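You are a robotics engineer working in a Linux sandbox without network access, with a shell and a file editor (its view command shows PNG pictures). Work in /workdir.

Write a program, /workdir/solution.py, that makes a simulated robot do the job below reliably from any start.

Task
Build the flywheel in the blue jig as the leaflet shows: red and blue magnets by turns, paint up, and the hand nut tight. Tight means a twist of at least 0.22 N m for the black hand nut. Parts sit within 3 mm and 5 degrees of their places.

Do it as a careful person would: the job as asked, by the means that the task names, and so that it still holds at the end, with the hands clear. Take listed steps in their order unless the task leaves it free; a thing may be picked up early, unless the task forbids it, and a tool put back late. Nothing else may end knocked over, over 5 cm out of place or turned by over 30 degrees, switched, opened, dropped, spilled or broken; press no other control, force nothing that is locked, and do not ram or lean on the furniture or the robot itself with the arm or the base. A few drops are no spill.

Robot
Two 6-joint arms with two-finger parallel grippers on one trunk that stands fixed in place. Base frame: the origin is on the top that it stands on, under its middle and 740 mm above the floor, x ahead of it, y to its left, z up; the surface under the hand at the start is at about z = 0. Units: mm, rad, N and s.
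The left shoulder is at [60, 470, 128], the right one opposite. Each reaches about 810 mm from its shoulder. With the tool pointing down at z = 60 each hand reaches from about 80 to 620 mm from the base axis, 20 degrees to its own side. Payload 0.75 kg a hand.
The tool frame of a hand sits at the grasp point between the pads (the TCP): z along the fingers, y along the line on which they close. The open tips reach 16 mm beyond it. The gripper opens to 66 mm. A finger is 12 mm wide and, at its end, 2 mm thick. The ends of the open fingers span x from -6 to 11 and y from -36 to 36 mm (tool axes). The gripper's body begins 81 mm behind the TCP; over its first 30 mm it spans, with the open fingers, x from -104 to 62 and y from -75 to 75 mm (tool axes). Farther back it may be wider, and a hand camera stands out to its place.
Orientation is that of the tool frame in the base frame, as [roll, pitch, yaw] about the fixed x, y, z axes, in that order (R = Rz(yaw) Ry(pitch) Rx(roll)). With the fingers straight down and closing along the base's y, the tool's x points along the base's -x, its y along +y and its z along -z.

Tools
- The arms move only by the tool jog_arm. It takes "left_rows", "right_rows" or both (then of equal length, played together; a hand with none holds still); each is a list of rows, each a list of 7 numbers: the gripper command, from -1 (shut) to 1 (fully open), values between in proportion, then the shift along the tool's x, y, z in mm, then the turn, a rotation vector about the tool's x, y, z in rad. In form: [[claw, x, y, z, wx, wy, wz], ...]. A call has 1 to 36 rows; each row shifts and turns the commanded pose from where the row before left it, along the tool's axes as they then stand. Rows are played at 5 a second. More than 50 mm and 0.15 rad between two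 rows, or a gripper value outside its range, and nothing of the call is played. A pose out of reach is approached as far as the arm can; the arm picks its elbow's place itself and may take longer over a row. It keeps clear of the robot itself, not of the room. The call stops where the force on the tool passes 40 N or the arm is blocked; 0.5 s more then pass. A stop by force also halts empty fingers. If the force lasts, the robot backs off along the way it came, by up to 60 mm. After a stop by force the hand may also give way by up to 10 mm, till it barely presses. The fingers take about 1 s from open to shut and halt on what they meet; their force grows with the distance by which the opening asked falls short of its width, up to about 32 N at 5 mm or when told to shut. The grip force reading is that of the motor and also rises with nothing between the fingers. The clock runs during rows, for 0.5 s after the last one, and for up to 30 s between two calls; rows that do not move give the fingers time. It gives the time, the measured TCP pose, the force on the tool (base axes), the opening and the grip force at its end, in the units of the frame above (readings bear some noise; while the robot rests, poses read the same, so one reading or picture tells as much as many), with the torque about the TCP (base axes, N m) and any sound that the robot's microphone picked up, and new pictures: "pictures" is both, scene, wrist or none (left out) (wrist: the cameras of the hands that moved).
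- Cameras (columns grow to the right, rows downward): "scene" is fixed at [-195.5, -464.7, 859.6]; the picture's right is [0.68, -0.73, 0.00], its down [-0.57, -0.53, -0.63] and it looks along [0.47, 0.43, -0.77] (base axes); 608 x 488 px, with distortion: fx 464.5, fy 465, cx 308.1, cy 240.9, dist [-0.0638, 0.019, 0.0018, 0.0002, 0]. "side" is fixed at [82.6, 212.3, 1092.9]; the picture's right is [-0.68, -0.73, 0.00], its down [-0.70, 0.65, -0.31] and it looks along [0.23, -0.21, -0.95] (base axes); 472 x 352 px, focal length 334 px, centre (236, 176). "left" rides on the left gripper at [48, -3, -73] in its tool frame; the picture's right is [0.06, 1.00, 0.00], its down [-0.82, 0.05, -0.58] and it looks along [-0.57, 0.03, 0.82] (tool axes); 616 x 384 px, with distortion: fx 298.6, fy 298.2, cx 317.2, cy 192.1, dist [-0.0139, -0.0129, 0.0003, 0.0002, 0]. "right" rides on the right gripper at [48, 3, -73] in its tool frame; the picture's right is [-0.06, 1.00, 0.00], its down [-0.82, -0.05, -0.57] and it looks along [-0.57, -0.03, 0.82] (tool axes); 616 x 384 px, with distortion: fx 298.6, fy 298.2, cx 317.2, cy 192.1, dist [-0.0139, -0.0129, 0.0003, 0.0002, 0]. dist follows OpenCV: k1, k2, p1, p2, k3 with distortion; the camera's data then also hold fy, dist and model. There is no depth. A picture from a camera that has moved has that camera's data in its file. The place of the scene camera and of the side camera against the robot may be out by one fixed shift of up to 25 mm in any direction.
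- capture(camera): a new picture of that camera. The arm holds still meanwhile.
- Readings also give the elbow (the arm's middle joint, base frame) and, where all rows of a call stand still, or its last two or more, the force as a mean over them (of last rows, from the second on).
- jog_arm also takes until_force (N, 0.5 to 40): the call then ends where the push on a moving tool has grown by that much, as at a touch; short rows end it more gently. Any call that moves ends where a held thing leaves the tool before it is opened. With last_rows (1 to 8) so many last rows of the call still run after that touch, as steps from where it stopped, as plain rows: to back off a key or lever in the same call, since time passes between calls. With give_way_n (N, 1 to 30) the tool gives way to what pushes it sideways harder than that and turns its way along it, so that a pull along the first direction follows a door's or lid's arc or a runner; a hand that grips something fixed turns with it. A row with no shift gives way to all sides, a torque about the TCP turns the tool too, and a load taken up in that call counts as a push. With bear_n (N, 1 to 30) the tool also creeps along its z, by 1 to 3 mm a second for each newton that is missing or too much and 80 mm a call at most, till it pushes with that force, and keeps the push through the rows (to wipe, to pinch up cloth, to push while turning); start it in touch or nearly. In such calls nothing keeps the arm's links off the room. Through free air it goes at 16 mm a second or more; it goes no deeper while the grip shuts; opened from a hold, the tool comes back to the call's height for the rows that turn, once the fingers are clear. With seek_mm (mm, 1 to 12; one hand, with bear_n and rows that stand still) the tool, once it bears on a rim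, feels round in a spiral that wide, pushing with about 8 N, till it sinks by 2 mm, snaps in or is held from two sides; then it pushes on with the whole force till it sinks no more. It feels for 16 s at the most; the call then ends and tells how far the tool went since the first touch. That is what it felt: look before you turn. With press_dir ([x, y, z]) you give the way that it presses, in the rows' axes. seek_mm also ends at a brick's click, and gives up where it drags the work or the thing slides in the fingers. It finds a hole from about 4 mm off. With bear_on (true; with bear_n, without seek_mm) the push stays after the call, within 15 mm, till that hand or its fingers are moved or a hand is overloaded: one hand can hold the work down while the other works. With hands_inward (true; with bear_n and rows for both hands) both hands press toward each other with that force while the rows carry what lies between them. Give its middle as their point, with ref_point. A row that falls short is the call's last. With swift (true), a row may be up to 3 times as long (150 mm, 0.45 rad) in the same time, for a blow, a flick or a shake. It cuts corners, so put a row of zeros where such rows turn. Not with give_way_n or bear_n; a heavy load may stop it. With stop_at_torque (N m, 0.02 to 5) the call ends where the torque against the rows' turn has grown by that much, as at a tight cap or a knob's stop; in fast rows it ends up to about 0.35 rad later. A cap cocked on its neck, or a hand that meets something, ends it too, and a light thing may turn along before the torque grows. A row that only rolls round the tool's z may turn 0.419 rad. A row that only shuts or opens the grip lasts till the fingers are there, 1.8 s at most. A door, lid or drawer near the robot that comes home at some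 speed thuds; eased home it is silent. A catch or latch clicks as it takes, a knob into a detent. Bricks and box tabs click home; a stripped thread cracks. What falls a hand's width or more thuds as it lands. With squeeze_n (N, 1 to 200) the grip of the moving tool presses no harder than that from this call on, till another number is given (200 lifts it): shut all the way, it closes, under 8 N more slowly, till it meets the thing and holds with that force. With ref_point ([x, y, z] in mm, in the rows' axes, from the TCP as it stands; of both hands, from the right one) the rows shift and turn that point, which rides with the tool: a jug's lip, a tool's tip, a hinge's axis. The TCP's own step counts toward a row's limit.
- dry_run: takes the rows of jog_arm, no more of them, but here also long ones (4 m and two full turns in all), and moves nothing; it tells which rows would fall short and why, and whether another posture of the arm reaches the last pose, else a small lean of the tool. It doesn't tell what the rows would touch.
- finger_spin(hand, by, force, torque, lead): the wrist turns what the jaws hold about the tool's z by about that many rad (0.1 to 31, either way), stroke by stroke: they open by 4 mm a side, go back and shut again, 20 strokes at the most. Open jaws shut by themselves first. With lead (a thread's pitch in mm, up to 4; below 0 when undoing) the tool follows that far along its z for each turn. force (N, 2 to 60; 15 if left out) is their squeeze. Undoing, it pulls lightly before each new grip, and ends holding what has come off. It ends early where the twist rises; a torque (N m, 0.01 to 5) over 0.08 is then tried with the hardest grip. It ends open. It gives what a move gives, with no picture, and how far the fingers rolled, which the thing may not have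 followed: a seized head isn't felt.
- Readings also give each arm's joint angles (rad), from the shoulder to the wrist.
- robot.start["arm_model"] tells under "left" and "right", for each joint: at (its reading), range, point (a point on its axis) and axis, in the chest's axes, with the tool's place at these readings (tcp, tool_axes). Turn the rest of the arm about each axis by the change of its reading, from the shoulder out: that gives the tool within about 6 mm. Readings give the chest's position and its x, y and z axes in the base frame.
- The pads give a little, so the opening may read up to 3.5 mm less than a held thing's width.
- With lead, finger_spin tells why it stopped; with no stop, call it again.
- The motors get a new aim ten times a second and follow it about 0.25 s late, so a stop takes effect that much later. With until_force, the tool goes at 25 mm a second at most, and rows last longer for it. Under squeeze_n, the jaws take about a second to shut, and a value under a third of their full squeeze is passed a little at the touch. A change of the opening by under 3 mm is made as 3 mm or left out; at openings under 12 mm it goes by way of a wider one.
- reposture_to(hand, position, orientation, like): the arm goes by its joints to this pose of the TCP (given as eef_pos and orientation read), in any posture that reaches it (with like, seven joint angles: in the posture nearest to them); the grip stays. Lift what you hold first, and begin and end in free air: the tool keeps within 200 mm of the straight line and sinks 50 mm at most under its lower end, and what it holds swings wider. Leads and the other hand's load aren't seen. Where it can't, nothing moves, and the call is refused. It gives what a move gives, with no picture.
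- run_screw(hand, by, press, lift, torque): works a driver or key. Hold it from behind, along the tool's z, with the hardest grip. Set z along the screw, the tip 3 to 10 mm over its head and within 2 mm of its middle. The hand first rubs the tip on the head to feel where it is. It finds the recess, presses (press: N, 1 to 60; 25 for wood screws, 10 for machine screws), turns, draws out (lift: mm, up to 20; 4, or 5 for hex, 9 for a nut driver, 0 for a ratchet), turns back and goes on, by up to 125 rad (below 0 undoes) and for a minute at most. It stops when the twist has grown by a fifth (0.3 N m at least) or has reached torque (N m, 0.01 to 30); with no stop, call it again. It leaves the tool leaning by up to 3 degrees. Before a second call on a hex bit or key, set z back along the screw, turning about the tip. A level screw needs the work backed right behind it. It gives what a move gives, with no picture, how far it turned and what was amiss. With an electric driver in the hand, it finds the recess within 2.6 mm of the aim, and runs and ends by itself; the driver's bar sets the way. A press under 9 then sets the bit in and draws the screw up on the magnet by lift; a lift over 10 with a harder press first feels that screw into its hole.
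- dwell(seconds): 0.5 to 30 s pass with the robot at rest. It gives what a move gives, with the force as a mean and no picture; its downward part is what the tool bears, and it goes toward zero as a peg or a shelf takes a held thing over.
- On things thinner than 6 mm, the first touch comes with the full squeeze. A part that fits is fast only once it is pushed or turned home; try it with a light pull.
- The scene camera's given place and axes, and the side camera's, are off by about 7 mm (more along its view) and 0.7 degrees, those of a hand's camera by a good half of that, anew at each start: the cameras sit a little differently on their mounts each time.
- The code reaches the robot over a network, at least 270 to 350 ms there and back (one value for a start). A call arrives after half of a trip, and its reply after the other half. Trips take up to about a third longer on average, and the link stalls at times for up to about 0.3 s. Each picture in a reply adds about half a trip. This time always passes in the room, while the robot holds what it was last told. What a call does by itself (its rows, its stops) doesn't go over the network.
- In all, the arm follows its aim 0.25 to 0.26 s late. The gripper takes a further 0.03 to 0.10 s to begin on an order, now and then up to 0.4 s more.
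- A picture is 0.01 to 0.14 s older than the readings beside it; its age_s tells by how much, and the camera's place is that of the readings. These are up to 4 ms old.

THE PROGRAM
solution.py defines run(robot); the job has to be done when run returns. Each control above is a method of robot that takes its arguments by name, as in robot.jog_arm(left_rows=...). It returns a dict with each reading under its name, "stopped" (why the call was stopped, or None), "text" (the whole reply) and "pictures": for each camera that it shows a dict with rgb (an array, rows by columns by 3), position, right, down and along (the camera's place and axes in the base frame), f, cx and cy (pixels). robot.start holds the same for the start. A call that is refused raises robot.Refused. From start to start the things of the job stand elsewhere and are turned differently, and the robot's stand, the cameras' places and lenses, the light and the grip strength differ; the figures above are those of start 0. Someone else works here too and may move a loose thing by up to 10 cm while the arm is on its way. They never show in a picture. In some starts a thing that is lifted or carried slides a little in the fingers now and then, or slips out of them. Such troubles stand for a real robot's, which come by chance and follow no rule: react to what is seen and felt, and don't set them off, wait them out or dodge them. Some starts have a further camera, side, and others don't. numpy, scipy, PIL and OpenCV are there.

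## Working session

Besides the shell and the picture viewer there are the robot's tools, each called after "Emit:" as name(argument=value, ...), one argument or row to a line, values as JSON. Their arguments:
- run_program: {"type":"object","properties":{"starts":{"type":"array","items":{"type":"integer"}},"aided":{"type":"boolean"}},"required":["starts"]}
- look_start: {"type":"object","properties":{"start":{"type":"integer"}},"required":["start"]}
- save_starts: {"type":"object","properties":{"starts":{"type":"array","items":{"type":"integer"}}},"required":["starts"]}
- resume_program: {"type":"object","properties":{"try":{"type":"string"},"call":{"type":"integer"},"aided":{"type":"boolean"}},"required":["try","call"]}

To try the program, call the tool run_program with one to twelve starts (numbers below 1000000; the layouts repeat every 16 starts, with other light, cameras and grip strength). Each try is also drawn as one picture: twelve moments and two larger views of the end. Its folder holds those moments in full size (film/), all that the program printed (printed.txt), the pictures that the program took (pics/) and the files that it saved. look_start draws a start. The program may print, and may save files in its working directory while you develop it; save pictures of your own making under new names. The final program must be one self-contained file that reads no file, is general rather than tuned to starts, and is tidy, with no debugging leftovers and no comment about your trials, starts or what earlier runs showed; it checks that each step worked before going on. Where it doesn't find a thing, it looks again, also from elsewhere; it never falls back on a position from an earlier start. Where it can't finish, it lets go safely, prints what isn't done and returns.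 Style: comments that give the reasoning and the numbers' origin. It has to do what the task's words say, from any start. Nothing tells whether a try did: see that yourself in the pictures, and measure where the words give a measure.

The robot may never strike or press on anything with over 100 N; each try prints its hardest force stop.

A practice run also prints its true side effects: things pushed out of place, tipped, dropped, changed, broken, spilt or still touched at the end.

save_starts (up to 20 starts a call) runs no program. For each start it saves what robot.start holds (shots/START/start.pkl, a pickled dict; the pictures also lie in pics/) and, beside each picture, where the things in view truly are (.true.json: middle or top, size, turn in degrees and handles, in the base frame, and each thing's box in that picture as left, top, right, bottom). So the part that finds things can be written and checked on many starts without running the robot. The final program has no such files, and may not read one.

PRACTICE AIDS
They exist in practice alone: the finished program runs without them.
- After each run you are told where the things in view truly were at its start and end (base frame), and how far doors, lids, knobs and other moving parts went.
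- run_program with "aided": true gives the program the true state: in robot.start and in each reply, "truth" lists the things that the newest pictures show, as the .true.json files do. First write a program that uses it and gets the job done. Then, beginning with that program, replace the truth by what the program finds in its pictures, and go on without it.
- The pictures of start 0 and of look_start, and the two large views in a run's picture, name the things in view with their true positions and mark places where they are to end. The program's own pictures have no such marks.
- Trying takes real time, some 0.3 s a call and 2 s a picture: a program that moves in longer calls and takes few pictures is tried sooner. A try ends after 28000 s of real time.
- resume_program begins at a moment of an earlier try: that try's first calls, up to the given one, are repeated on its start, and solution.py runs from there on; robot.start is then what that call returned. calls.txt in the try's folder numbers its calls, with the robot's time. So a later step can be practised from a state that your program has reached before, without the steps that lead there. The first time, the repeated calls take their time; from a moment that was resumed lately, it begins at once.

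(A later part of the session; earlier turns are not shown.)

```bash
cd /workdir; sed -n 1,420p src/i_job.py
```

```text
# --------------------------------------------------------------------- job

# Paces in mm a row: an empty hand, a laden one, near things, and into a fit.
BRISK, LADEN, NEAR, GENTLE = 46, 32, 14, 6
# Where a part is tried, aside of where its fit seems to be (mm). The fits' mouths catch it
# from 0.7 to 1.5 mm off, and the arm lands about 0.7 mm from its aim.
PECKS = np.vstack([np.zeros((3, 2)), ring_of(1, 0, 6)[[0, 3, 1, 4, 2, 5], :2], np.zeros((3, 2))])
# The nut's thread (mm a turn), and the wrist's range for a stroke.
LEAD, STROKE_START, STROKE_END = 1.25, -2.25, 2.75
# The twist to reach, in N m: the 0.22 that is asked for, the wrist's friction of up to 0.15, and a margin.
TIGHT = .55


class Worker:
    """Moves and looks with one arm at a time, while the other waits out of the way."""

    def __init__(self, robot):
        self.robot, self.rig = robot, Rig(robot)
        self.bench = Bench(self.rig.calibration)
        self.planner = Planner(self.rig.calibration, self.bench)
        self.hand, self.parked = "left", set()
        self.held = None
        self.gripped = None  # the held part's fit when it was last seen to move in the fingers

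    @property
    def arm(self):
        return self.rig.arms[self.hand]

    def tool(self):
        return self.rig.tool(self.hand)

    def move(self, poses, pace, **options):
        self.rig.straight(self.hand, poses, pace, **options)

    def travel(self, goal, opening=None, look=False):
        points = swept_points(max(self.arm.opening, opening or 0), self.held)
        path = self.planner.route(self.hand, self.tool(), goal, points)
        self.parked.discard(self.hand)
        self.rig.follow(self.hand, path, LADEN if self.held else BRISK, opening, look)

    def withdraw(self):
        """Rises straight up till the hand, with its fingers open, and its load are over all that is near."""
        tool, points = self.tool(), swept_points(FULL_OPENING, self.held)
        tops = [apply(pose, shape.corners)[:, 2].max() for shape, pose in self.bench.obstacles()
                if shape.distance(apply(inverse(pose), tool[:3, 3] * (1, 1, 0) + UP)) < 40]
        level = min(max(tops, default=0), STUD_TOP + 10) + 12
        self.rig.follow(self.hand, self.planner.raised(self.hand, tool, points, max(level, 40)), NEAR)

    def park(self):
        """Before its own shoulder a hand is beyond the other's reach."""
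        if self.hand not in self.parked:
            self.travel(shift(*SHOULDER[self.hand][:2]) @ shift(240, 0, 200) @ downward(0, 0), FULL_OPENING)
            self.parked.add(self.hand)

    def use(self, hand):
        if hand != self.hand:
            self.park()
            self.hand = hand

    def look_at(self, points, distance, like=None, **wishes):
        like = self.tool() if like is None else like
        tool = self.planner.view_pose(self.hand, np.reshape(points, (-1, 3)), distance, like, **wishes)
        if tool is None:
            raise Trouble("there is no place to look from")
        self.travel(tool, FULL_OPENING, look=True)
        return self.rig.view

    def sweep(self, hand, points, weights, height, least):
        """Yields views of the table, each time the one that shows most of the weighted points for the way
        to it, till none shows `least`. What has been seen loses its weight."""
        self.use(hand)
        picture, tools = self.rig.look(hand).picture, self.planner.lookouts(hand, height)
        cameras = tools @ self.rig.calibration.mount(hand)
        local = apply(inverse(cameras), points)
        uv = picture.pixels(local)
        # A rivet can be made out from up to 130 mm farther than straight below the camera.
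        shown = (picture.inside(uv, 20) & (sample(cv2.erode(picture.free, np.ones((25, 25))), uv) > 0)
                 & (norm(local) < height + 200) & (local[..., 2] > 0))
        joints = self.rig.calibration.joints(hand, tools)
        while True:
            gains = shown @ weights
            best = (gains / (1.5 + (abs(joints - self.arm.q) * (2, 2, 2, 1, 1, 1)).max(1))).argmax()
            if gains[best] < least:
                return
            with suppress(Trouble):
                self.travel(tools[best], FULL_OPENING, look=True)
                weights[shown[best]] *= .5 * self.bench.hidden(points[shown[best]], cameras[best, :3, 3]) + .03
                yield self.rig.view
            shown[best] = False


class Surveyor(Worker):
    """Finds the jig, calibrates the arms on it and finds the parts."""

    def find_jig(self):
        pictures = self.robot.start["pictures"]
        for hand in SIDE:
            if not self.rig.place_camera(hand, pictures[hand]):
                self.use(hand)
                self.park()
                self.rig.place_camera(hand, self.rig.look(hand).data)
        fixed = [name for name in ("scene", "side") if name in pictures]
        support, pose = max((self.bench.spot_jig(Picture(pictures[name])) for name in fixed), key=lambda f: f[0])
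        if support < .6:
            for hand in SIDE:
                self.use(hand)
                self.park()
            support, pose = max((self.bench.spot_jig(Picture(self.robot.capture(camera=name)["pictures"][name]))
                                 for name in fixed), key=lambda f: f[0])
        if support < .5:
            raise Defeat("the jig wasn't found")
        self.bench.add_fixture("jig", JIG, pose)

    def calibrate(self, hand, turns_and_pitches):
        """Views of the jig with the wrist turned and pitched in several ways tell the joints' errors apart."""
        self.use(hand)
        views, good = [], 0
        for count, (turn, pitch) in enumerate(np.array(turns_and_pitches * 2) * DEG):
            if count >= len(turns_and_pitches) and good > 2:
                break
            middle = apply(self.bench.jig(), JIG.middle)
            bearing = np.arctan2(*(middle - SHOULDER[hand])[1::-1])
            with suppress(Trouble):
                views.append(self.look_at(middle, 210, downward(bearing + turn, pitch)))
                good += self.bench.measure(views[-1], "jig")
        if good < 2:
            raise Defeat(f"the {hand} arm couldn't be calibrated")
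        return views

    def table_points(self):
        points = apply(self.bench.jig(), grid(*(np.arange(*ends, 30) for ends in AREA.T), [10]))
        return points[clearance(shift(*points.T), np.zeros((1, 4)), self.bench.furniture(), -50) > 0]

    def survey(self):
        bench = self.bench
        self.find_jig()
        views = self.calibrate("right", [(0, -5), (50, 25), (110, 0), (-40, 20), (-100, 0)])
        for aside in (0, -90, 90):
            if bench.leaflet is None:
                with suppress(Trouble):
                    views.append(self.look_at(apply(bench.jig(), (185, aside, 20)), 300, downward(0, 25 * DEG)))
                    bench.find_leaflet(views[-1:])
        points = self.table_points()
        weights = np.ones(len(points))
        for hand in ("right", "left"):
            if hand == "left":
                views += self.calibrate("left", [(0, 0), (-60, 10), (60, 10)])
            for view in self.sweep(hand, points, weights, 170, 9):
                bench.measure(view, "jig")
                views.append(view)
            if hand == "right":
                for name, shape in (("magnet rack", MAGNET_RACK), ("rivet rack", RIVET_RACK)):
                    bench.find_rack(views, name, shape)
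                    for view in views if name in bench.fixtures else ():
                        bench.measure(view, name)
                        view.picture.forget()
        self.rig.calibration.fix("jig")
        log("survey", len(views), "views; jig", pose_text(bench.jig()), [(n, pose_text(inverse(bench.jig()) @ p)) for n, p in zip("mr", [p for _, p in bench.racks()])], "leaflet", None if bench.leaflet is None else pose_text(inverse(bench.jig()) @ bench.leaflet))  #DEV
        for kind in KINDS.values():
            bench.scan(views, kind, sum(len(step.seats) for step in STEPS if step.name == kind.name))
        log_parts(self)  #DEV

    def refit(self, view, part, poses, reach, lean=1, turn=6):
        """The best fit of a loose part from these poses. Far from the jig the calibration may be out by
        some mm in height, which the apparent size of the large parts shows."""
        kind = part.kind
        sighting = view.update().sighting(kind.shape, self.bench.screens(part.middle(), part))
        pose = sighting.search(poses, reach)[0][1]
        fit = sighting.best(shift(z=[-3, 0, 3] if kind.large else [0]) @ pose, 4, spread(2, 1 + kind.large, lean, turn))
        if turn > 2:
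            fit.pose = kind.turned(sighting, fit.pose)
        log("   fit", kind.name, "%.2f = %.2f %.2f, %.2f" % (fit.mark, fit.likeness, fit.support, fit.seen), pose_text(fit.pose), pose_text(difference(part.pose, fit.pose, kind.shape.middle)))  #DEV
        snap("fit %s t%.0f" % (kind.name, tilt(fit.pose) / DEG), sighting, fit.pose)  #DEV
        return fit

    def guesses(self, view, part):
        """Yields a fit for each way that a part may rest, the usual ones first, with how much it counts."""
        kind, fits = part.kind, []
        reach = 14 + .2 * kind.shape.radius
        for attitude in (None, *kind.tumbled):
            for poses in self.bench.standings(kind, part.middle(), attitude):
                fits.append(self.refit(view, part, poses, reach))
                yield fits[-1], 1 if attitude is None else .9
        fits.append(self.refit(view, part, [part.pose], reach))
        yield fits[-1], .85
        for fit in sorted(fits, key=lambda f: -f.mark)[:2]:
            yield self.refit(view, part, kind.leaning(fit.pose), 8, lean=5), .8

    def examine(self, part, like=None):
        """Looks closely at a loose part and fits it anew; returns whether it is there. Where one
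        view leaves a doubt, a second one settles it, as a wrong guess has the wrong parallax."""
        distance, guesses = 125 + part.kind.shape.radius, []
        view = self.look_at(part.middle(), distance, like, but=part)
        for fit, weight in self.guesses(view, part):
            if weight == 1 and fit.mark > .45:
                part.pose, part.likeness = fit.pose, 1 + fit.mark
                return True
            guesses.append((fit.mark * weight, weight, fit.pose))
        guesses = sorted(guesses, key=lambda guess: -guess[0])[:4]
        if guesses[0][0] < .12:
            return False
        middle = apply(guesses[0][2], part.kind.shape.middle)
        view = self.look_at(middle, distance, but=part, slant=25 * DEG, unlike=[view.picture.pose])
        fits = [self.refit(view, part, [pose], 2.5, 1 if weight > .8 else 3, 2) for _, weight, pose in guesses]
        marks = [np.sqrt(first * fit.mark * weight) for (first, weight, _), fit in zip(guesses, fits)]
        log("   marks", np.array(marks))  #DEV
        if max(marks) > .2:
            part.pose, part.likeness = fits[np.argmax(marks)].pose, 1 + max(marks)
        return max(marks) > .2

    def confirm(self, parts):
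        """Takes the first of these finds that a closer look bears out into the list of loose parts."""
        for part in parts:
            log("  found", part.kind.name, "%.2f" % part.likeness, pose_text(part.pose))  #DEV
            with suppress(Trouble):
                if self.examine(part):
                    self.bench.loose.append(part)
                    return True
            self.bench.mistaken.append(part)
        return False

    def search(self, kind, near, radius):
        """Searches the table within about that radius of a point for one more part of the kind."""
        log("SEARCH", kind.name, near, radius)  #DEV
        points, bench = self.table_points(), self.bench
        weights = np.exp(-.5 * (norm(points - near) / radius) ** 4)
        for hand in sorted(SIDE, key=lambda hand: norm(SHOULDER[hand] - near) - 200 * (hand == self.hand)):
            views, candidates = [], []
            for view in self.sweep(hand, points, weights, 130, 1.5) if weights.sum() > 6 else ():
                views.append(view)
                new = bench.candidates(view, kind, thorough=True)
                candidates += new
                if self.confirm(bench.judge(kind, [c for c in new if c[0] > .58], views)[:1]):
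                    return True
            if self.confirm(bench.judge(kind, candidates, views)[:2 + len(views) // 4]):
                return True
        return False


class Handler(Surveyor):
    """Takes parts up and puts them down."""

    def sense(self, anew=False):
        """The held part's fit in the newest picture, and whether it has slid or swung in the fingers.
        What lies behind it has edges too, so only a clearly better fit counts as such a change."""
        held, kind = self.held, self.held.kind
        sighting = self.rig.view.update().in_hand(kind.shape, self.bench.screens(apply(self.tool(), held.middle())))
        loose = np.array([1, .3, 1, (2 + 2 * kind.large) * DEG, 3 * DEG, 3 * DEG])
        fit, changed = sighting.refine(held.pose, loose if anew else loose / 2, self.gripped.pose, COARSE[3:]), anew
        if anew or fit.support < self.gripped.support - .1:
            changes = grid(range(-12, 13, 4), held.hold.tips, [0])
            if fit.support < .5:  # it may have slid, or swung far round between the pads
                swings = range(-6, 7, 6) if held.hold.round_axis else range(-78, 79, 6)
                changes = np.vstack([changes, grid(swings, held.hold.tips, [0, 5])])
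            pads = shift(PAD_MIDDLE, 0, TIP - 3)
            other = sighting.best([pads @ shift(z=z) @ rot(1, a * DEG) @ rot(0, b * DEG) @ inverse(pads) @ held.pose
                                   for a, b, z in changes], 4, loose)
            log("    searched %.2f %.0f vs %.2f %.0f" % (other.support, other.evidence, fit.support, fit.evidence), pose_text(difference(held.pose, other.pose, kind.shape.middle)), level=2)  #DEV
            if other.evidence > fit.evidence + 6 and other.support > fit.support + .05:
                fit, changed = other, True
        log("   feel %.2f %.2f" % (fit.support, fit.seen), pose_text(difference(held.pose, fit.pose, kind.shape.middle)), "*" * changed)  #DEV
        snap("feel " + kind.name, sighting, fit.pose)  #DEV
        return (fit, changed) if fit.support > .35 else (Fit(held.pose), False)

    def feel(self, anew=False):
        """Notes how the held part, hanging free, sits in the fingers."""
        fit, changed = self.sense(anew)
        self.held.pose = fit.pose
        if changed:
            self.gripped = fit

    def closes_on(self, hold):
        """Shuts the fingers. The pads give, so the opening may read up to 3.5 mm short."""
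        width = self.rig.grip(self.hand, 0)
        log("   grip %.1f of %.1f" % (width, hold.width))  #DEV
        return max(hold.width - 4.5, .8) < width < hold.width + 3

    def pick(self, part, plan):
        kind, grasp = part.kind, part.pose @ plan.grip
        part.shunned += (grasp,)
        rise = part.corners()[:, 2].max() + 10 - apply(grasp, hand_points(plan.opening))[:, 2].min()
        self.travel(shift(z=rise) @ grasp, plan.opening, look=True)
        fit = self.refit(self.rig.view, part, [part.pose], 5, turn=2)
        if fit.mark < .1:
            raise Trouble(f"the {kind.name} has gone")
        part.pose = fit.pose
        grasp = part.pose @ plan.grip
        self.move([shift(z=rise - 4) @ grasp, grasp], NEAR, touching=True)
        for allowed in (1.3, 2):
            miss = difference(self.tool(), grasp, (0, 0, TIP))[:3]
            log("   at", miss)  #DEV
            if norm(miss) > 5:
                raise Trouble("the fingers met something")
            if norm(miss) > allowed:
                self.move(grasp, NEAR, touching=True)
        if not self.closes_on(plan.hold):
            part.misses += 1
            raise Trouble(f"the fingers didn't close on the {kind.name}")
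        # The pads centre the part along their closing line.
        in_hand = inverse(self.tool()) @ part.pose
        in_hand = shift(y=(inverse(plan.grip) - in_hand)[1] @ np.r_[plan.grip[:3, 3], 1]) @ in_hand
        self.bench.loose.remove(part)
        self.held, self.gripped = Part(kind, in_hand, tries=part.tries, hold=plan.hold), Fit(in_hand, np.ones(1))
        self.arm.load = [(5, self.held.middle(), kind.mass)]
        self.move(shift(z=28) @ self.tool(), NEAR, look=True)
        self.feel(anew=True)

    def release(self, extra=0.):
        opening, self.held, self.arm.load = self.held.hold.width + RELEASE + .5 + extra, None, []
        self.rig.grip(self.hand, opening)
        self.withdraw()

    def aim(self, pose):
        """The tool's pose that puts the held part there."""
        return pose @ inverse(self.held.pose)

    def put_down(self, pose):
        held = self.held
        self.travel(self.aim(shift(z=15) @ pose), look=True)
        self.feel()
        # Aiming a little too low makes sure that the part stands before it is let go; a small one would swing.
        self.move([self.aim(shift(z=z) @ pose) for z in (8, -2 if held.kind.large else -.5)], GENTLE, touching=True)
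        log("   put down", pose_text(difference(pose, self.tool() @ held.pose)))  #DEV
        self.bench.loose.append(Part(held.kind, shift(*(self.tool() @ held.pose - pose)[:2, 3]) @ pose, 2, held.tries))
        self.release(10)

    def lay_down(self):
        """Puts the held part on a free place: upright, else on its side, else as it hangs in the fingers."""
        held, kind = self.held, self.held.kind
        for attitude in (None, *kind.tumbled[:2]):
            for plan in self.planner.stagings(self.hand, held, attitude):
                return self.put_down(plan.spot)
        for spot in self.planner.free_spots([self.hand], kind.shape.bound + 15):
            tool = downward(np.arctan2(*(spot - SHOULDER[self.hand])[1::-1]), 0)
            lowest = apply(tool, np.vstack([held.corners(), hand_points(0)]))[:, 2].min()
            return self.put_down(shift(*(spot - apply(tool, held.middle()))[:2], 1 - lowest) @ tool @ held.pose)
        raise Defeat(f"there is no room to put the {kind.name} down")


class Fitter(Handler):
    """Sets parts into the jig and checks them there."""

    def sight_jig(self, but=None):
        """Where the jig is by the newest picture, for the arm as it stands now, and what else may hide things in it."""
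        view, bench = self.rig.view.update(), self.bench
        screens = [(self.held.kind.shape, view.tool @ self.held.pose)] if self.held else []
        sighting, fit = bench.sight(view, "jig", screens + ([(but.kind.shape, bench.jig() @ but.pose)] if but else []), but)
        log("   jig %.2f %.2f" % (fit.support, fit.seen), pose_text(difference(bench.jig(), fit.pose, (0, 0, 45))))  #DEV
        snap("jig", sighting, fit.pose)  #DEV
        return fit.pose if fit.support > .4 else bench.jig()

    def in_jig(self, jig, part):
        """A part that has been set in, as the newest picture shows it in the frame of that pose of the jig."""
        view = self.rig.view
        screens = [(self.held.kind.shape, inverse(jig) @ view.tool @ self.held.pose)] if self.held else []
        return Sighting(view.picture, inverse(jig) @ view.picture.pose, part.kind.shape, self.bench.assembly(part) + screens)

    def sight_seat(self, step):
        """Measures the held part, the jig, and the part that guides the held one, which has some play and
        may have been pushed round. Returns the jig's pose."""
        self.feel()
        jig, guide = self.sight_jig(), self.bench.guide(step)
        if guide:
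            sighting = self.in_jig(jig, guide)
            fit = sighting.refine(guide.pose, spread(.15, .3, .05, 1), tolerances=COARSE[4:])
            log("   guide %.2f %.2f" % (fit.support, fit.seen), pose_text(difference(guide.seat, fit.pose)))  #DEV
            snap("guide", sighting, fit.pose)  #DEV
            if fit.support > .45:
                guide.settle(fit.pose)
        return jig

    def release_height(self, place):
        """How far over its seat the held part is when the fingers can go no deeper."""
        heights = np.arange(0, self.held.kind.entry - 2, .5)
        rooms = clearance(self.aim(shift(z=heights) @ place), swept_points(self.held.hold.width + RELEASE), self.bench.built())
        return heights[np.argmax(rooms >= min(1, rooms.max()))]

    def approach(self, place):
        """Comes to 6 mm over the fit from well above it. The part then goes sideways only while it is clear,
        and each joint's play is taken up the same way as on the last stretch."""
        entry, height = self.held.kind.entry, difference(place, self.tool() @ self.held.pose)[2]
        rise = max(entry + 14 - height, 0)
        self.move([shift(z=rise) @ self.tool()] * int(rise > 2)
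                  + [self.aim(shift(z=z) @ place) for z in (height + rise - 5, entry + 6)], NEAR, look=True)

    def depth(self, place):
        """How far the held part, which may be tipped by what it touches, still is over its seat."""
        pose = inverse(place) @ self.tool() @ self.sense()[0].pose
        log("   depth %.1f" % self.held.kind.rise(pose), pose_text(difference(np.eye(4), pose)))  #DEV
        return self.held.kind.rise(pose) if tilt(pose) < 10 * DEG else np.inf

    def enter(self, place):
        """Lowers the held part into the mouth of its fit; returns whether it went in. The soft arm presses
        with a few newtons only where it doesn't. The nut is turned on the stud, which helps it find the thread."""
        entry, spins = self.held.kind.entry, self.held.hold.spins
        heights = entry + 2.5, entry - 4.5 if entry > 8 else -1
        self.move([self.aim(shift(z=z) @ place) for z in heights], GENTLE, touching=True, look=not spins)
        start = self.arm.q[5]
        if spins:
            self.rig.roll(self.hand, STROKE_END - start, LEAD, look=True, stop_at_torque=.3)
        entered = self.depth(place) < entry - 1.5
        if spins and not entered:
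            self.rig.roll(self.hand, start - self.arm.q[5], LEAD)
        return entered

    def sink(self, place):
        """Takes the held part on down as far as the fingers can; returns whether it got there."""
        height = self.release_height(place)
        for push in (0 if height else 1, 3):
            self.move(self.aim(shift(z=height - push) @ place), GENTLE, touching=True, look=True)
            log("   sink to", height)  #DEV
            if self.depth(place) < height + 3.5:
                return True
        return False

    def insert(self, step, seat):
        """Sets the held part in. Where it sits up on an edge, it is lifted and tried again."""
        held, kind, bench = self.held, self.held.kind, self.bench
```

```bash
cd /workdir; sed -n 420,730p src/i_job.py
```

```text
        held, kind, bench = self.held, self.held.kind, self.bench
        self.travel(self.aim(bench.jig() @ shift(z=kind.hover) @ bench.offset(step) @ seat), look=True)
        held.seat = seat
        for attempt in range(2 * len(PECKS)):
            jig = self.sight_seat(step)
            place = jig @ bench.offset(step) @ seat
            miss = difference(place, self.tool() @ held.pose)
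            log("   over", pose_text(miss))  #DEV
            if norm(miss[3:]) > 10 * DEG or held.misses >= kind.patience:
                break
            if attempt and norm(miss[:2]) < 3 and norm(miss[3:]) < 3 * DEG and miss[2] > kind.entry + 2.5:
                aside = shift(*PECKS[held.misses % len(PECKS)])
                # Once it is in, it is steered to the leaflet's place, which takes its guide round with it.
                inner = jig @ shift(*bench.offset(step)[:2, 3]) @ seat
                if self.enter(aside @ place) and (held.hold.spins or kind.entry < 8 or self.sink(aside @ inner)):
                    bench.seated.append(Part(kind, bench.offset(step) @ seat, tries=held.tries, seat=seat))
                    return self.release()
                held.misses += 1
            self.approach(place)
        raise Trouble(f"the {kind.name} won't go in")

    def inspect(self, part):
        """Looks at a part that has been set in, from the side so that its height shows."""
        corners = part.kind.shape.corners
        top = corners[corners[:, 2] > corners[:, 2].max() - 1]
        view = self.look_at(apply(self.bench.jig() @ part.pose, top[::1 + len(top) // 10]), 130 + part.kind.shape.radius,
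                            but=part, slant=38 * DEG, unlike=part.shunned)
        part.shunned += (view.picture.pose,)
        return self.in_jig(self.sight_jig(part), part)

    def check(self, part):
        """The part's fit in its seat, and the best one for it standing proud or askew."""
        kind, sighting = part.kind, self.inspect(part)
        seated = sighting.refine(part.pose, spread(.45, .4, .3, 2), tolerances=COARSE[4:])
        seated.likeness = sighting.slide(seated.pose, .1)[0]
        poses = [*shift(z=np.arange(3, kind.entry + 3, 2)) @ part.pose]
        if kind.large:
            poses += [*(shift(z=[0, kind.entry / 2])[:, None] @ kind.leaning(part.pose, (3, 6, 10))).reshape(-1, 4, 4)]
        proud = sighting.best(poses, 1.5, spread(.7, 1.5, 2.5, 3))
        log("   check seated %.2f = %.2f %.2f, %.2f" % (seated.mark, seated.likeness, seated.support, seated.seen), pose_text(difference(part.seat, seated.pose)), "proud %.2f = %.2f %.2f" % (proud.mark, proud.likeness, proud.support), pose_text(difference(part.seat, proud.pose)))  #DEV
        snap("check " + kind.name, sighting, seated.pose)  #DEV
        snap("check proud", sighting, proud.pose)  #DEV
        return seated, proud

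    def press(self, part, pose):
        """Presses a part home with the shut fingers, where it stands highest in that pose.
        Returns whether they got down to where its top belongs."""
        kind = part.kind
        top = kind.tops[apply(pose, kind.tops)[:, 2].argmax()]
        tool = self.planner.press_pose(self.hand, apply(self.bench.jig() @ part.pose, top), part)
        if tool is None:
            return False
        height = max(apply(pose, top)[2] - apply(part.pose, top)[2], 0)
        self.travel(shift(z=max(height, kind.entry) + 10) @ tool, 0, look=True)
        tool = self.sight_jig(part) @ inverse(self.bench.jig()) @ tool
        self.move(shift(z=height + 5) @ tool, NEAR, touching=True)
        # Going 5 mm beyond what the fingers touch presses with 5 to 15 N.
        for _ in range(8):
            goal = max(height - 5, -3.5)
            self.move(shift(z=goal) @ tool, GENTLE, touching=True)
            height = difference(tool, self.tool(), (PAD_MIDDLE, 0, TIP))[2]
            log("   pressed to %.1f of %.1f" % (height, goal))  #DEV
            if goal < -3 or height > goal + 3.5:
                break
        self.withdraw()
        return height < 1.8

    def take_out(self, part, fit):
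        """Counts a part that isn't in its seat as loose again."""
        log("TAKE OUT", part.kind.name)  #DEV
        self.bench.seated.remove(part)
        if fit.mark > .2:
            self.bench.loose.append(Part(part.kind, self.bench.jig() @ fit.pose, 9, part.tries))
        else:
            self.search(part.kind, self.bench.jig()[:3, 3], 120)

    def settle(self, part):
        """Makes sure that a part which has been let go sits in its seat."""
        seated, proud = self.check(part)
        better = proud.mark > 1.15 * seated.mark and part.kind.rise(inverse(part.seat) @ proud.pose) > 3
        if seated.mark > (.08 if part.firm else .15) and (part.firm or not better):
            part.settle(seated.pose)
            part.checked = True
        elif part.misses < 2:
            part.misses += 1
            part.firm = part.firm or self.press(part, proud.pose if better else part.pose)
        elif part.kind.name == "nut":
            raise Defeat("the nut is tight, but doesn't seem to be down on the bar")
        else:
            self.take_out(part, proud)

    def stroke_start(self, tools):
        """Of these poses of the tool, the one from which the wrist can turn farthest."""
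        angles = self.rig.calibration.joints(self.hand, tools)[:, 5]
        best = abs(angles - STROKE_START).argmin()
        return best, angles[best]

    def tighten(self):
        """Turns on in small steps till the twist is reached; returns whether it was."""
        for count in range(30):
            self.rig.roll(self.hand, .025)
            log("   twist %.2f q6 %.3f" % (self.arm.twist, self.arm.q[5]), level=2)  #DEV
            if self.arm.twist > TIGHT:
                return True
            if self.arm.q[5] > 3 or count > 12 and self.arm.twist < .2:
                break
        return False

    def screw(self, nut):
        """Runs the nut down the stud stroke by stroke, each time gripped in two of its notches, and tightens it."""
        kind, hold, sighting = nut.kind, nut.kind.holds[0], self.inspect(nut)
        poses = shift(z=np.arange(0, 14, 2))[:, None] @ nut.seat @ turns(6, 60 * DEG)
        fit = sighting.best(poses.reshape(-1, 4, 4), 1.5, spread(.5, 1.5, 1.5, 5))
        log("   nut %.2f" % fit.mark, pose_text(difference(nut.seat, fit.pose)))  #DEV
        snap("nut", sighting, fit.pose)  #DEV
        if fit.mark < .12 or fit.pose[2, 3] > nut.seat[2, 3] + kind.entry + 1:
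            nut.misses += 1
            return self.take_out(nut, fit) if nut.misses > 1 else None
        nut.pose, jig = shift(z=fit.pose[2, 3]) @ rot(2, heading(fit.pose)), self.bench.jig()
        # The thread is six turns long, which makes eight strokes.
        for stroke in range(12):
            grips = inverse(jig) @ hold_poses(hold, Part(kind, jig @ nut.pose), None)
            best, start = self.stroke_start(jig @ grips)
            if stroke:
                self.rig.roll(self.hand, start - self.arm.q[5])
            else:
                self.travel(jig @ shift(z=24) @ grips[best], hold.width + 13, look=True)
                jig = self.sight_jig()
            self.move([jig @ shift(z=z) @ grips[best] for z in ([0] if stroke else [18, 0])], NEAR, touching=True)
            log("   stroke", stroke, pose_text(difference(jig @ grips[best], self.tool())), "nut %.1f" % (nut.pose[2, 3] - nut.seat[2, 3]))  #DEV
            if not self.closes_on(hold):
                raise Trouble("the fingers didn't close on the nut")
            start, left = self.arm.q[5], nut.pose[2, 3] - nut.seat[2, 3]
            # Near the end the wrist goes slower, as the stop comes late.
            if self.rig.roll(self.hand, STROKE_END - start, LEAD, pace=1 if left > 3 else .5, stop_at_torque=.15):
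                nut.firm = self.tighten()
            turn = self.arm.q[5] - start
            down = left if nut.firm else min(LEAD * turn / (2 * np.pi), left)
            nut.pose = shift(z=-down) @ rot(2, -turn) @ nut.pose
            log("   turned %.2f" % turn, "twist %.2f" % self.arm.twist)  #DEV
            self.rig.grip(self.hand, hold.width + 13)
            if nut.firm:
                break
        self.withdraw()


class Builder(Fitter):
    """Follows the leaflet."""

    def seating(self, part, seats, hands):
        """The best plan that takes a part straight into a seat, or None."""
        kind = part.kind
        order = np.arange(len(seats)) // kind.symmetry * (.6 if kind.name == "rivet" else 0)
        plans = [self.planner.plan(hand, part, self.bench.jig() @ shift(z=kind.drop) @ seats, order, True) for hand in hands]
        return min((plan for plan in plans if plan), key=lambda plan: plan.cost + (plan.hand == "left"), default=None)

    def staging(self, part, seats, hands):
        """The best plan that stands a part on the table, where a new grip can take it into a seat, or None."""
        found = []
        for hand in hands:
            for plan in islice(self.planner.stagings(hand, part), 5):
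                staged = Part(part.kind, plan.spot)
                with self.bench.without(part):
                    onward = self.seating(staged, seats, SIDE)
                if onward:
                    plan.cost += onward.cost
                    found.append(plan)
                if sum(plan.hand == hand for plan in found) > 1:
                    break
        return min(found, key=lambda plan: plan.cost, default=None)

    def choose(self, part, seats, hands):
        """The plan for a part, or None. A detour has to be much easier than the straight way."""
        direct = self.seating(part, seats, hands)
        if direct and direct.cost < 4 + 3 * part.tries:
            return direct
        detour = self.staging(part, seats, hands)
        if not direct and not detour and not part.hold:
            # What can't be stood up at once, as when it is upside down, is first laid on its side.
            plans = (plan for hand in hands for attitude in part.kind.tumbled[:2] for plan in self.planner.stagings(hand, part, attitude))
            return next(plans, None)
        return detour if detour and (not direct or detour.cost < direct.cost + 1 - 3 * part.tries) else direct

    def fetch(self, step):
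        """Takes up a part for the step, if it is where it was last seen."""
        kind, bench = KINDS[step.name], self.bench
        parts = [part for part in bench.loose if part.kind is kind]
        if not parts:
            for _ in range(2):
                if self.search(kind, bench.jig()[:3, 3], 600):
                    return
                bench.mistaken = []
            raise Defeat(f"no {kind.name} was found")
        part = max(parts, key=lambda p: p.likeness - len(p.shunned) / 3)
        seats = bench.offset(step) @ bench.free_seats(step)
        hands = sorted(SIDE, key=lambda hand: norm(SHOULDER[hand] - part.middle()))
        plan = self.choose(part, seats, hands)
        log("PART", kind.name, "%.2f" % part.likeness, pose_text(part.pose), plan and (plan.hand, round(float(plan.cost), 1)))  #DEV
        self.use(plan.hand if plan else hands[0])
        if part.misses > 2 or not self.examine(part, part.pose @ plan.grip if plan else None):
            # It was a stain, or someone has moved it, by 100 mm at most.
            bench.loose.remove(part)
            bench.mistaken.append(part)
            self.search(kind, part.middle(), 120)
            return
        part.tries += 1
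        plan = self.choose(part, seats, [self.hand])
        if not plan:
            part.misses, part.likeness = part.misses + 1, .2
            raise Trouble(f"the {kind.name} can't be reached")
        log("   plan cost %.1f" % plan.cost, "lean %.0f" % (180 - tilt(part.pose @ plan.grip) / DEG), "opening", plan.opening, "goal", plan.goal if plan.spot is None else pose_text(plan.spot))  #DEV
        self.pick(part, plan)

    def deliver(self, step):
        """Sets the held part in, or puts it down for a better grip."""
        held, seats = self.held, self.bench.free_seats(step)
        plan = held.misses < held.kind.patience and self.choose(held, self.bench.offset(step) @ seats, [self.hand])
        log("   deliver", plan and ("cost %.1f" % plan.cost, pose_text(seats[plan.goal]) if plan.spot is None else "spot " + pose_text(plan.spot)))  #DEV
        if not plan:
            self.lay_down()
        elif plan.spot is not None:
            self.put_down(plan.spot)
        elif held.hold.spins:
            self.insert(step, seats[self.stroke_start(self.aim(self.bench.jig() @ seats))[0]])
        else:
            self.insert(step, seats[plan.goal])

    def recover(self):
        """Gets the hand clear after a trouble, and keeps hold of the part if it is still there."""
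        held, where = self.held, self.tool()[:3, 3] * (1, 1, 0)
        if held and self.rig.grip(self.hand, 0) > max(held.hold.width - 4.5, .8):
            held.seat = None
            self.withdraw()
            self.rig.look(self.hand)
            return self.feel(anew=True)
        self.held, self.arm.load = None, []
        if held and held.seat is not None:  # it fell over its seat, and may well be in it
            self.bench.seated.append(Part(held.kind, held.seat, tries=held.tries, seat=held.seat))
        if not held and not self.arm.asked and self.arm.opening > .8:
            self.rig.grip(self.hand, self.arm.opening + 2 * RELEASE)
        self.withdraw()
        if held and held.seat is None:
            self.search(held.kind, where, 120)

    def advance(self, step):
        """Does the next thing that the step needs. Returns whether the step was done already."""
        unchecked = [part for part in self.bench.seated if not part.checked]
        if self.held:
            self.deliver(step)
        elif unchecked and step.name == "nut" and not unchecked[0].firm:
            self.screw(unchecked[0])
        elif unchecked:
            self.settle(unchecked[0])
        elif len(self.bench.free_seats(step)):
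            self.fetch(step)
        else:
            return True
        return False

    def build(self):
        for step in STEPS:
            troubled = False
            for _ in range(10 * len(step.seats) + 20):
                dev_checkpoint(self, troubled)  #DEV
                try:
                    if troubled:
                        troubled = False
                        self.recover()
                    elif self.advance(step):
                        break
                except Trouble as trouble:
                    dev_trouble(trouble)  #DEV
                    troubled = True
                except (ValueError, IndexError, TypeError, AttributeError, KeyError, NameError, np.linalg.LinAlgError):  #DEV
                    dev_trouble("CRASH " + traceback.format_exc())  #DEV
                    troubled = True  #DEV
            else:
                raise Defeat(f"the {step.name} couldn't be set in")

    def finish(self):
        """Puts down what is still held, and takes the hand clear."""
        for _ in range(3):
            with suppress(Trouble, Defeat):
                if self.held or not self.arm.asked:
                    self.recover()
                if self.held:
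                    self.lay_down()
                self.withdraw()
                return self.park()

    def missing(self):
        counts = {step.name: len(step.seats) - sum(p.checked and p.kind.name == step.name for p in self.bench.seated) for step in STEPS}
        return ", ".join(f"{count} x {name}" for name, count in counts.items() if count)


def run(robot):
    robot = dev_wrap(robot)  #DEV
    builder = Builder(robot)
    try:
        if not dev_resume(builder):  #DEV
            builder.survey()  #DEV
        builder.survey()  #FINAL
        builder.build()
        print("The flywheel is built and the nut is tight.")
    except (Trouble, Defeat) as trouble:
        print(f"Not done, because {trouble}. Not in place: {builder.missing()}.")
    finally:
        builder.finish()
        dev_end(builder)  #DEV
```

```bash
cd /workdir; cat src/h_planner.py
```

```text
# ---------------------------------------------------------------- planning

SLACK = .055  # the hand may lean 3 degrees more than meant, so what is far from the tips needs more room
LONGEST_REACH = 594.  # of the wrist from the shoulder, with the elbow still a little bent
RELEASE = 4.  # how far the fingers open to let go; less than 3 mm isn't carried out
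VIEW_RAY = np.array([-np.sin(22 * DEG), 0, np.cos(22 * DEG)])  # the middle of what the fingers leave free


def swept_points(opening, held=None):
    """Points of the hand and of what it holds, each with the room that it needs."""
    points = hand_points(opening)
    points = np.c_[points, SLACK * (TIP - points[:, 2])]
    return points if held is None else np.vstack([points, np.c_[held.corners(), np.zeros(len(held.corners()))][::2]])


def clearance(tools, points, obstacles, table=0., enough=20):
    """For each pose of the tool, how near these points of it come to the table or an obstacle."""
    world, slack = apply(tools, points[:, :3]), points[:, 3] + np.zeros((len(tools), 1))
    room, low, high = world[..., 2] - table, world.min((0, 1)), world.max((0, 1))
    for shape, pose in obstacles:
        middle, bound = apply(pose, shape.middle), shape.bound + enough
        if norm(np.clip(middle, low, high) - middle) < bound:
            near = world[..., 2] < apply(pose, shape.corners)[:, 2].max() + enough + slack if bound < 1e3 else room < 1e4
            near[near] = norm(world[near] - middle) < bound + slack[near]
            room[near] = np.minimum(room[near], shape.distance(apply(inverse(pose), world[near])))
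    return (room - slack).min(-1)


def lean_cost(tools):
    return ((np.pi - tilt(tools)) / (25 * DEG)) ** 2


def shoulder_load(hand, kind, poses):
    return 9.81e-3 * kind.mass * norm((poses[..., :3, 3] - SHOULDER[hand])[..., :2])


def room_cost(room, least=.4, wanted=4.5):
    return np.where(room < least, np.inf, 3 * np.clip(1 - room / wanted, 0, 1) ** 2)


def cheapest(costs, extra, batch=60, budget=900):
    """The index with the least sum of `costs` and `extra(indices)`, and that sum. `extra` is slow
    and never negative, so it is asked only about those that can still win by a margin."""
    order, best = np.argsort(costs), (None, np.inf)
    for first in range(0, len(order), batch):
        some = order[first:first + batch]
        some = some[costs[some] < best[1] - .1]
        if not len(some) or first > budget and best[0] is not None:
            break
        totals = costs[some] + extra(some)
        if totals.min() < best[1]:
            best = some[totals.argmin()], totals.min()
    return best


def hold_poses(hold, part, pitches):
    """The tool's poses for a hold, at each pitch about each of its closing lines that lies about level."""
    turned = part.pose @ rot(2, np.array(hold.azimuths) * DEG)
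    turned = turned[abs(turned[:, 2, 0]) < max(.15, abs(turned[:, 2, 0]).min() + .01)]
    points = apply(turned, hold.point) if hold.round_axis else apply(part.pose, hold.point) + np.zeros((len(turned), 1))
    y = turned[:, :3, 0]
    z = unit(y * y[:, 2:] - UP)
    level = shift(*points.T)
    level[:, :3, :3] = np.stack([np.cross(y, z), y, z], -1) @ rot(0, hold.lean * DEG)[:3, :3]
    if hold.spins:
        return level @ shift(z=hold.dip - TIP)
    # The lowest corner of the pad lies `dip` under the point, though above the part's floor, and the
    # point is midway across the pad at its height.
    dip = np.clip(points[:, 2] - part.corners()[:, 2].min() - .8, 1, hold.dip)[:, None]
    c, s = np.cos(pitches), np.sin(pitches)
    corner = np.where(s > 0, PAD_FAR, PAD_NEAR)
    near = dip / (c + NEAR_SLOPE * s)
    far = dip / (c - FAR_SLOPE * s)
    across = np.minimum(dip / (abs(s) + 1e-9), PAD_NEAR - PAD_FAR)  # along the tip's edge, then up the other side
    near = np.where(s > 0, near * (1 - across * abs(s) / dip), near)
    far = np.where(s > 0, far, far * (1 - across * abs(s) / dip))
    x = corner + np.where(s > 0, across, -across) / 2 + (NEAR_SLOPE * near - FAR_SLOPE * far) / 2
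    return (level[:, None] @ rot(1, pitches) @ shift(-x, 0, (near + far) / 2 - TIP)).reshape(-1, 4, 4)


@dataclass
class Plan:
    """How a part is taken and where it is put."""
    hand: str
    hold: Hold
    grip: np.ndarray  # the tool's pose in the part's frame
    opening: float
    goal: int  # which of the poses asked for
    cost: float
    spot: np.ndarray = None  # where it is stood on the table, if it doesn't go straight to its seat


class Planner:
    def __init__(self, calibration, bench):
        self.calibration, self.bench = calibration, bench

    def posture_cost(self, hand, tools, rises=(0, 40), burden=0.):
        """Near its limits an arm follows badly, and a strongly turned wrist is the least well calibrated.
        The shoulder stalls at about 12 N m, of which `burden` comes from the load."""
        q = self.calibration.joints(hand, shift(z=np.array(rises))[:, None] @ tools)
        margin = joint_margin(q).min(0)
        folded = np.clip(1 - to_polar(q[0])[:, 1] / 200, 0, 1)
        strain = np.maximum(weight_torques(hand, q[0])[:, 1] + burden - 10, 0) / 1.6
        return np.where((margin < .06) | (strain > 1), np.inf, 3 * np.clip(1 - margin / .4, 0, 1) ** 2 + 8 * folded ** 2
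                        + 3 * strain ** 2 + .5 * (q[0, :, 5] / np.pi) ** 2 + .3 * q[0, :, 3] ** 2)

    def grips(self, hand, part, seating):
        """The ways in which the hand can take the part, as (cost, hold, opening, tool in the part's frame).
        Of those that the part's symmetry makes the same, only the best is kept."""
        if part.hold:
            return [(0, part.hold, part.hold.width, inverse(part.pose))] * (part.hold.seats or not seating)
        upright, burden = tilt(part.pose) < 20 * DEG, shoulder_load(hand, part.kind, part.pose)
        pitches = (np.arange(-40, 41, 10) if upright else np.arange(-50, 51, 4)) * DEG
        obstacles, found = self.bench.obstacles(but=part) + [(part.kind.shape, part.pose)], {}
        for number, hold in enumerate(part.kind.holds):
            tools = hold_poses(hold, part, pitches)
            slope = abs(tools[:, 2, 1])
            costs = hold.cost + lean_cost(tools) + 6 * slope + self.posture_cost(hand, tools, burden=burden)
            for tried in part.shunned:
                costs += 2 * (norm(difference(tried, tools)[:, 3:]) < .6)
            costs[slope > .75] = np.inf
            tools, costs = tools[costs < np.inf], costs[costs < np.inf]
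            if not len(tools) or seating and not hold.seats:
                continue
            grips = inverse(part.pose) @ tools
            azimuths = np.arctan2(grips[:, 1, 1], grips[:, 0, 1]) + .01
            keys = np.c_[azimuths % (2 * np.pi / part.kind.symmetry) // .26, np.arctan2(grips[:, 2, 0], -grips[:, 2, 2]) // .06 + .5]
            for gap in (5, 2.5):
                # The tips may come right down to the table; the soft arm takes no harm from a touch.
                rooms = clearance(tools, swept_points(hold.width + 2 * gap), obstacles, table=-3)
                for key, cost, grip in zip(keys, costs + room_cost(rooms), grips):
                    if cost < found.get((number, *key), (np.inf,))[0]:
                        found[(number, *key)] = cost, hold, hold.width + 2 * gap, grip
                tight = rooms < 2
                tools, costs, keys, grips = tools[tight], costs[tight], keys[tight], grips[tight]
                if not tight.any():
                    break
        return list(found.values())

    def plan(self, hand, part, goals, goal_costs, seating):
        """The best way for the hand to bring the part into one of these poses, or None."""
        grips = self.grips(hand, part, seating)
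        if not grips:
            return None
        tools = (goals @ np.array([g[3] for g in grips])[:, None]).reshape(-1, 4, 4)
        costs = (np.array([g[0] for g in grips])[:, None] + goal_costs).ravel() + lean_cost(tools)
        worth = np.argsort(costs)[:6000]
        worth = worth[tilt(tools[worth]) > np.pi - 52 * DEG]
        if not len(worth):
            return None
        burdens = shoulder_load(hand, part.kind, goals)[worth % len(goals)]
        costs = costs[worth] + self.posture_cost(hand, tools[worth], burden=burdens)
        obstacles = self.bench.obstacles(but=part)

        def tightness(some):
            widths = np.array([grips[i // len(goals)][1].width for i in worth[some]])
            rooms = np.zeros(len(some))
            for width in set(widths):
                same = widths == width
                rooms[same] = clearance(tools[worth[some[same]]], swept_points(width + RELEASE), obstacles, table=-3)
            return room_cost(rooms)

        best, cost = cheapest(costs, tightness)
        if best is not None:
            _, hold, opening, grip = grips[worth[best] // len(goals)]
            return Plan(hand, hold, grip, opening, worth[best] % len(goals), cost)

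    def free_spots(self, hands, radius, but=None):
        """Places on the table, the best first, with room for a part and in easy reach of these hands."""
        jig = self.bench.jig()
        spots = apply(jig, grid(range(-240, 200, 15), range(-400, 460, 15), [1]))
        rooms = clearance(shift(*spots.T), np.zeros((1, 4)), self.bench.obstacles(but), table=-1e3, enough=radius + 60)
        reach = np.array([norm(spots - SHOULDER[hand] * (1, 1, 0)) for hand in hands])
        costs = (norm(spots - jig[:3, 3]) / 400 + 3 * np.clip(1 - (rooms - radius) / 60, 0, 1) ** 2
                 + (np.clip(abs(reach - 380) - 90, 0, None) ** 2).sum(0) / 50 ** 2)
        costs[rooms < radius + 9] = np.inf
        chosen = []
        for i in np.argsort(costs)[:400]:
            if costs[i] < np.inf and all(norm(spots[i] - spot) > 40 for spot in chosen):
                chosen.append(spots[i] - UP)
        return chosen[:8]

    def stagings(self, hand, part, attitude=None):
        """Yields plans that put the part on a free place, upright or in that attitude."""
        kind = part.kind
        for spot in self.free_spots({hand, "right"}, norm(kind.shape.corners[:, :2]).max(), part):
            poses = shift(*spot) @ turns(18) @ kind.looks(99, attitude)[0]
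            plan = self.plan(hand, part, poses, np.zeros(len(poses)), False)
            if plan:
                plan.spot = poses[plan.goal]
                yield plan

    def camera_poses(self, hand, point, distances, yaws, pitches):
        """Tool poses that show the point in the free part of the picture, and their distances."""
        distance, yaw, pitch = grid(distances, yaws, pitches).T
        target = self.calibration.mount(hand)[:3, 3] + distance[:, None] * VIEW_RAY
        return shift(*point) @ downward(yaw, pitch) @ shift(*-target.T), distance

    def view_pose(self, hand, points, distance, like, but=None, slant=0., unlike=()):
        """A pose from which to see the points from about that far, turned as nearly as may be like `like`.
        The line of sight leans by `slant` or more, and differs from those of the cameras `unlike`."""
        middle = points.mean(0)
        tools, distances = self.camera_poses(hand, middle, distance * np.array([1, 1.25, 1.6, 2.1, 2.7]),
                                             np.arange(0, 360, 15) * DEG, np.arange(-20, 61, 10) * DEG)
        eyes = apply(tools, self.calibration.mount(hand)[:3, 3])
        costs = (self.posture_cost(hand, tools, [0]) + 5 * np.log(distances / distance) + lean_cost(tools) / 4
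                 + norm(difference(like, tools)[:, 3:]) * (.7 if slant else 2)
                 + 12 * np.maximum(slant - np.arccos(unit(eyes - middle)[:, 2]), 0))
        for camera in unlike:
            costs += 8 * np.maximum(.8 - norm(unit(eyes - middle) - unit(camera[:3, 3] - middle)), 0)
        obstacles = self.bench.obstacles(but)

        def blocked(some):
            hidden = np.array([self.bench.hidden(points, eye, but).mean() for eye in eyes[some]])
            return room_cost(clearance(tools[some], swept_points(FULL_OPENING), obstacles, table=15), 8, 20) + 6 * hidden

        best = cheapest(costs, blocked, batch=8)[0]
        return None if best is None else tools[best]

    def press_pose(self, hand, point, but):
        """A pose in which the tips of the shut fingers are on the point, or None."""
        tools = shift(*point) @ downward(*grid(np.arange(0, 360, 15), [-10, 0, 10]).T * DEG) @ shift(-PAD_MIDDLE, 0, -TIP)
        rooms = clearance(shift(z=2) @ tools, swept_points(0), self.bench.obstacles(but))
        costs = self.posture_cost(hand, tools) + 4 * lean_cost(tools) + room_cost(rooms, -1, 2.5)
        return tools[costs.argmin()] if costs.min() < np.inf else None

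    def lookouts(self, hand, height):
        """Poses all over the hand's reach from which to search the table."""
        bearing, r, yaw, pitch = grid(np.arange(-100, 101, 14) * DEG, range(140, 600, 65),
                                      np.array([-80, -40, 0, 40, 80]) * DEG, np.array([-22, 5]) * DEG).T
        tools = shift(*SHOULDER[hand][:2], height) @ rot(2, bearing) @ shift(r) @ downward(yaw, pitch)
        tools = tools[self.posture_cost(hand, tools, [0]) < 2]
        return tools[clearance(tools, swept_points(FULL_OPENING), self.bench.obstacles()) > 15]

    def raised(self, hand, tool, points, level):
        """Joints along a straight rise that takes all the points above `level`; at full stretch the wrist draws in."""
        rise = max(0, level - apply(tool, points[:, :3])[:, 2].min())
        tools = shift(z=np.linspace(0, rise, 5)) @ tool
        wrists = tools[:, :3, 3] - HAND_LENGTH * tool[:3, 2] - SHOULDER[hand]
        excess = norm(wrists[:, :2]) - np.sqrt(np.maximum(max(LONGEST_REACH, norm(wrists[0])) ** 2 - wrists[:, 2] ** 2, 0))
        tools[:, :2, 3] -= unit(wrists[:, :2]) * np.maximum(excess, 0)[:, None]
        return self.calibration.joints(hand, tools)

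    def route(self, hand, start, goal, points):
        """Joints along a way from one pose to the other: up, across as low as is clear, and down.
        The lowest level passes over any part that hasn't been seen; low is best for one that slips."""
        obstacles, best = [(shape.filled, pose) for shape, pose in self.bench.obstacles()], (-np.inf, None)
        for level in (48, 80, 102, 140, 200, 290):
            up, down = (self.raised(hand, tool, points, level) for tool in (start, goal))
            ends = to_polar(np.array([up[-1], down[-1]]))
            along = np.linspace(0, 1, 5 + int(abs(ends[1] - ends[0]) @ (500, 1, 1, 50, 100, 50) / 16))[:, None]
            for pull in (0, 90, 200):
                polar = ends[0] + along * (ends[1] - ends[0])
                polar[:, 1] -= np.minimum(pull, np.maximum(polar[:, 1] - 180, 0)) * np.minimum(np.sin(np.pi * along[:, 0]) * 1.5, 1)
                across = from_polar(polar)
                rooms = clearance(self.calibration.tool(hand, across), points, obstacles, table=24)
                if joint_margin(across).min() < min(0, joint_margin(across[[0, -1]]).min()) - .01:
                    continue
                # Beside a tall thing, no level gives more room than the ends have.
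                ends_room = rooms[[0, -1]].min() if level > 100 else np.inf
                if rooms.min() > max(min(12, ends_room - 1), 0):
                    return np.vstack([up, across, down[::-1]])
                if rooms.min() > max(best[0], min(0, ends_room - 2)) + 1:
                    best = rooms.min(), np.vstack([up, across, down[::-1]])
        if best[1] is None:
            raise Trouble("there is no clear way")
        return best[1]
```

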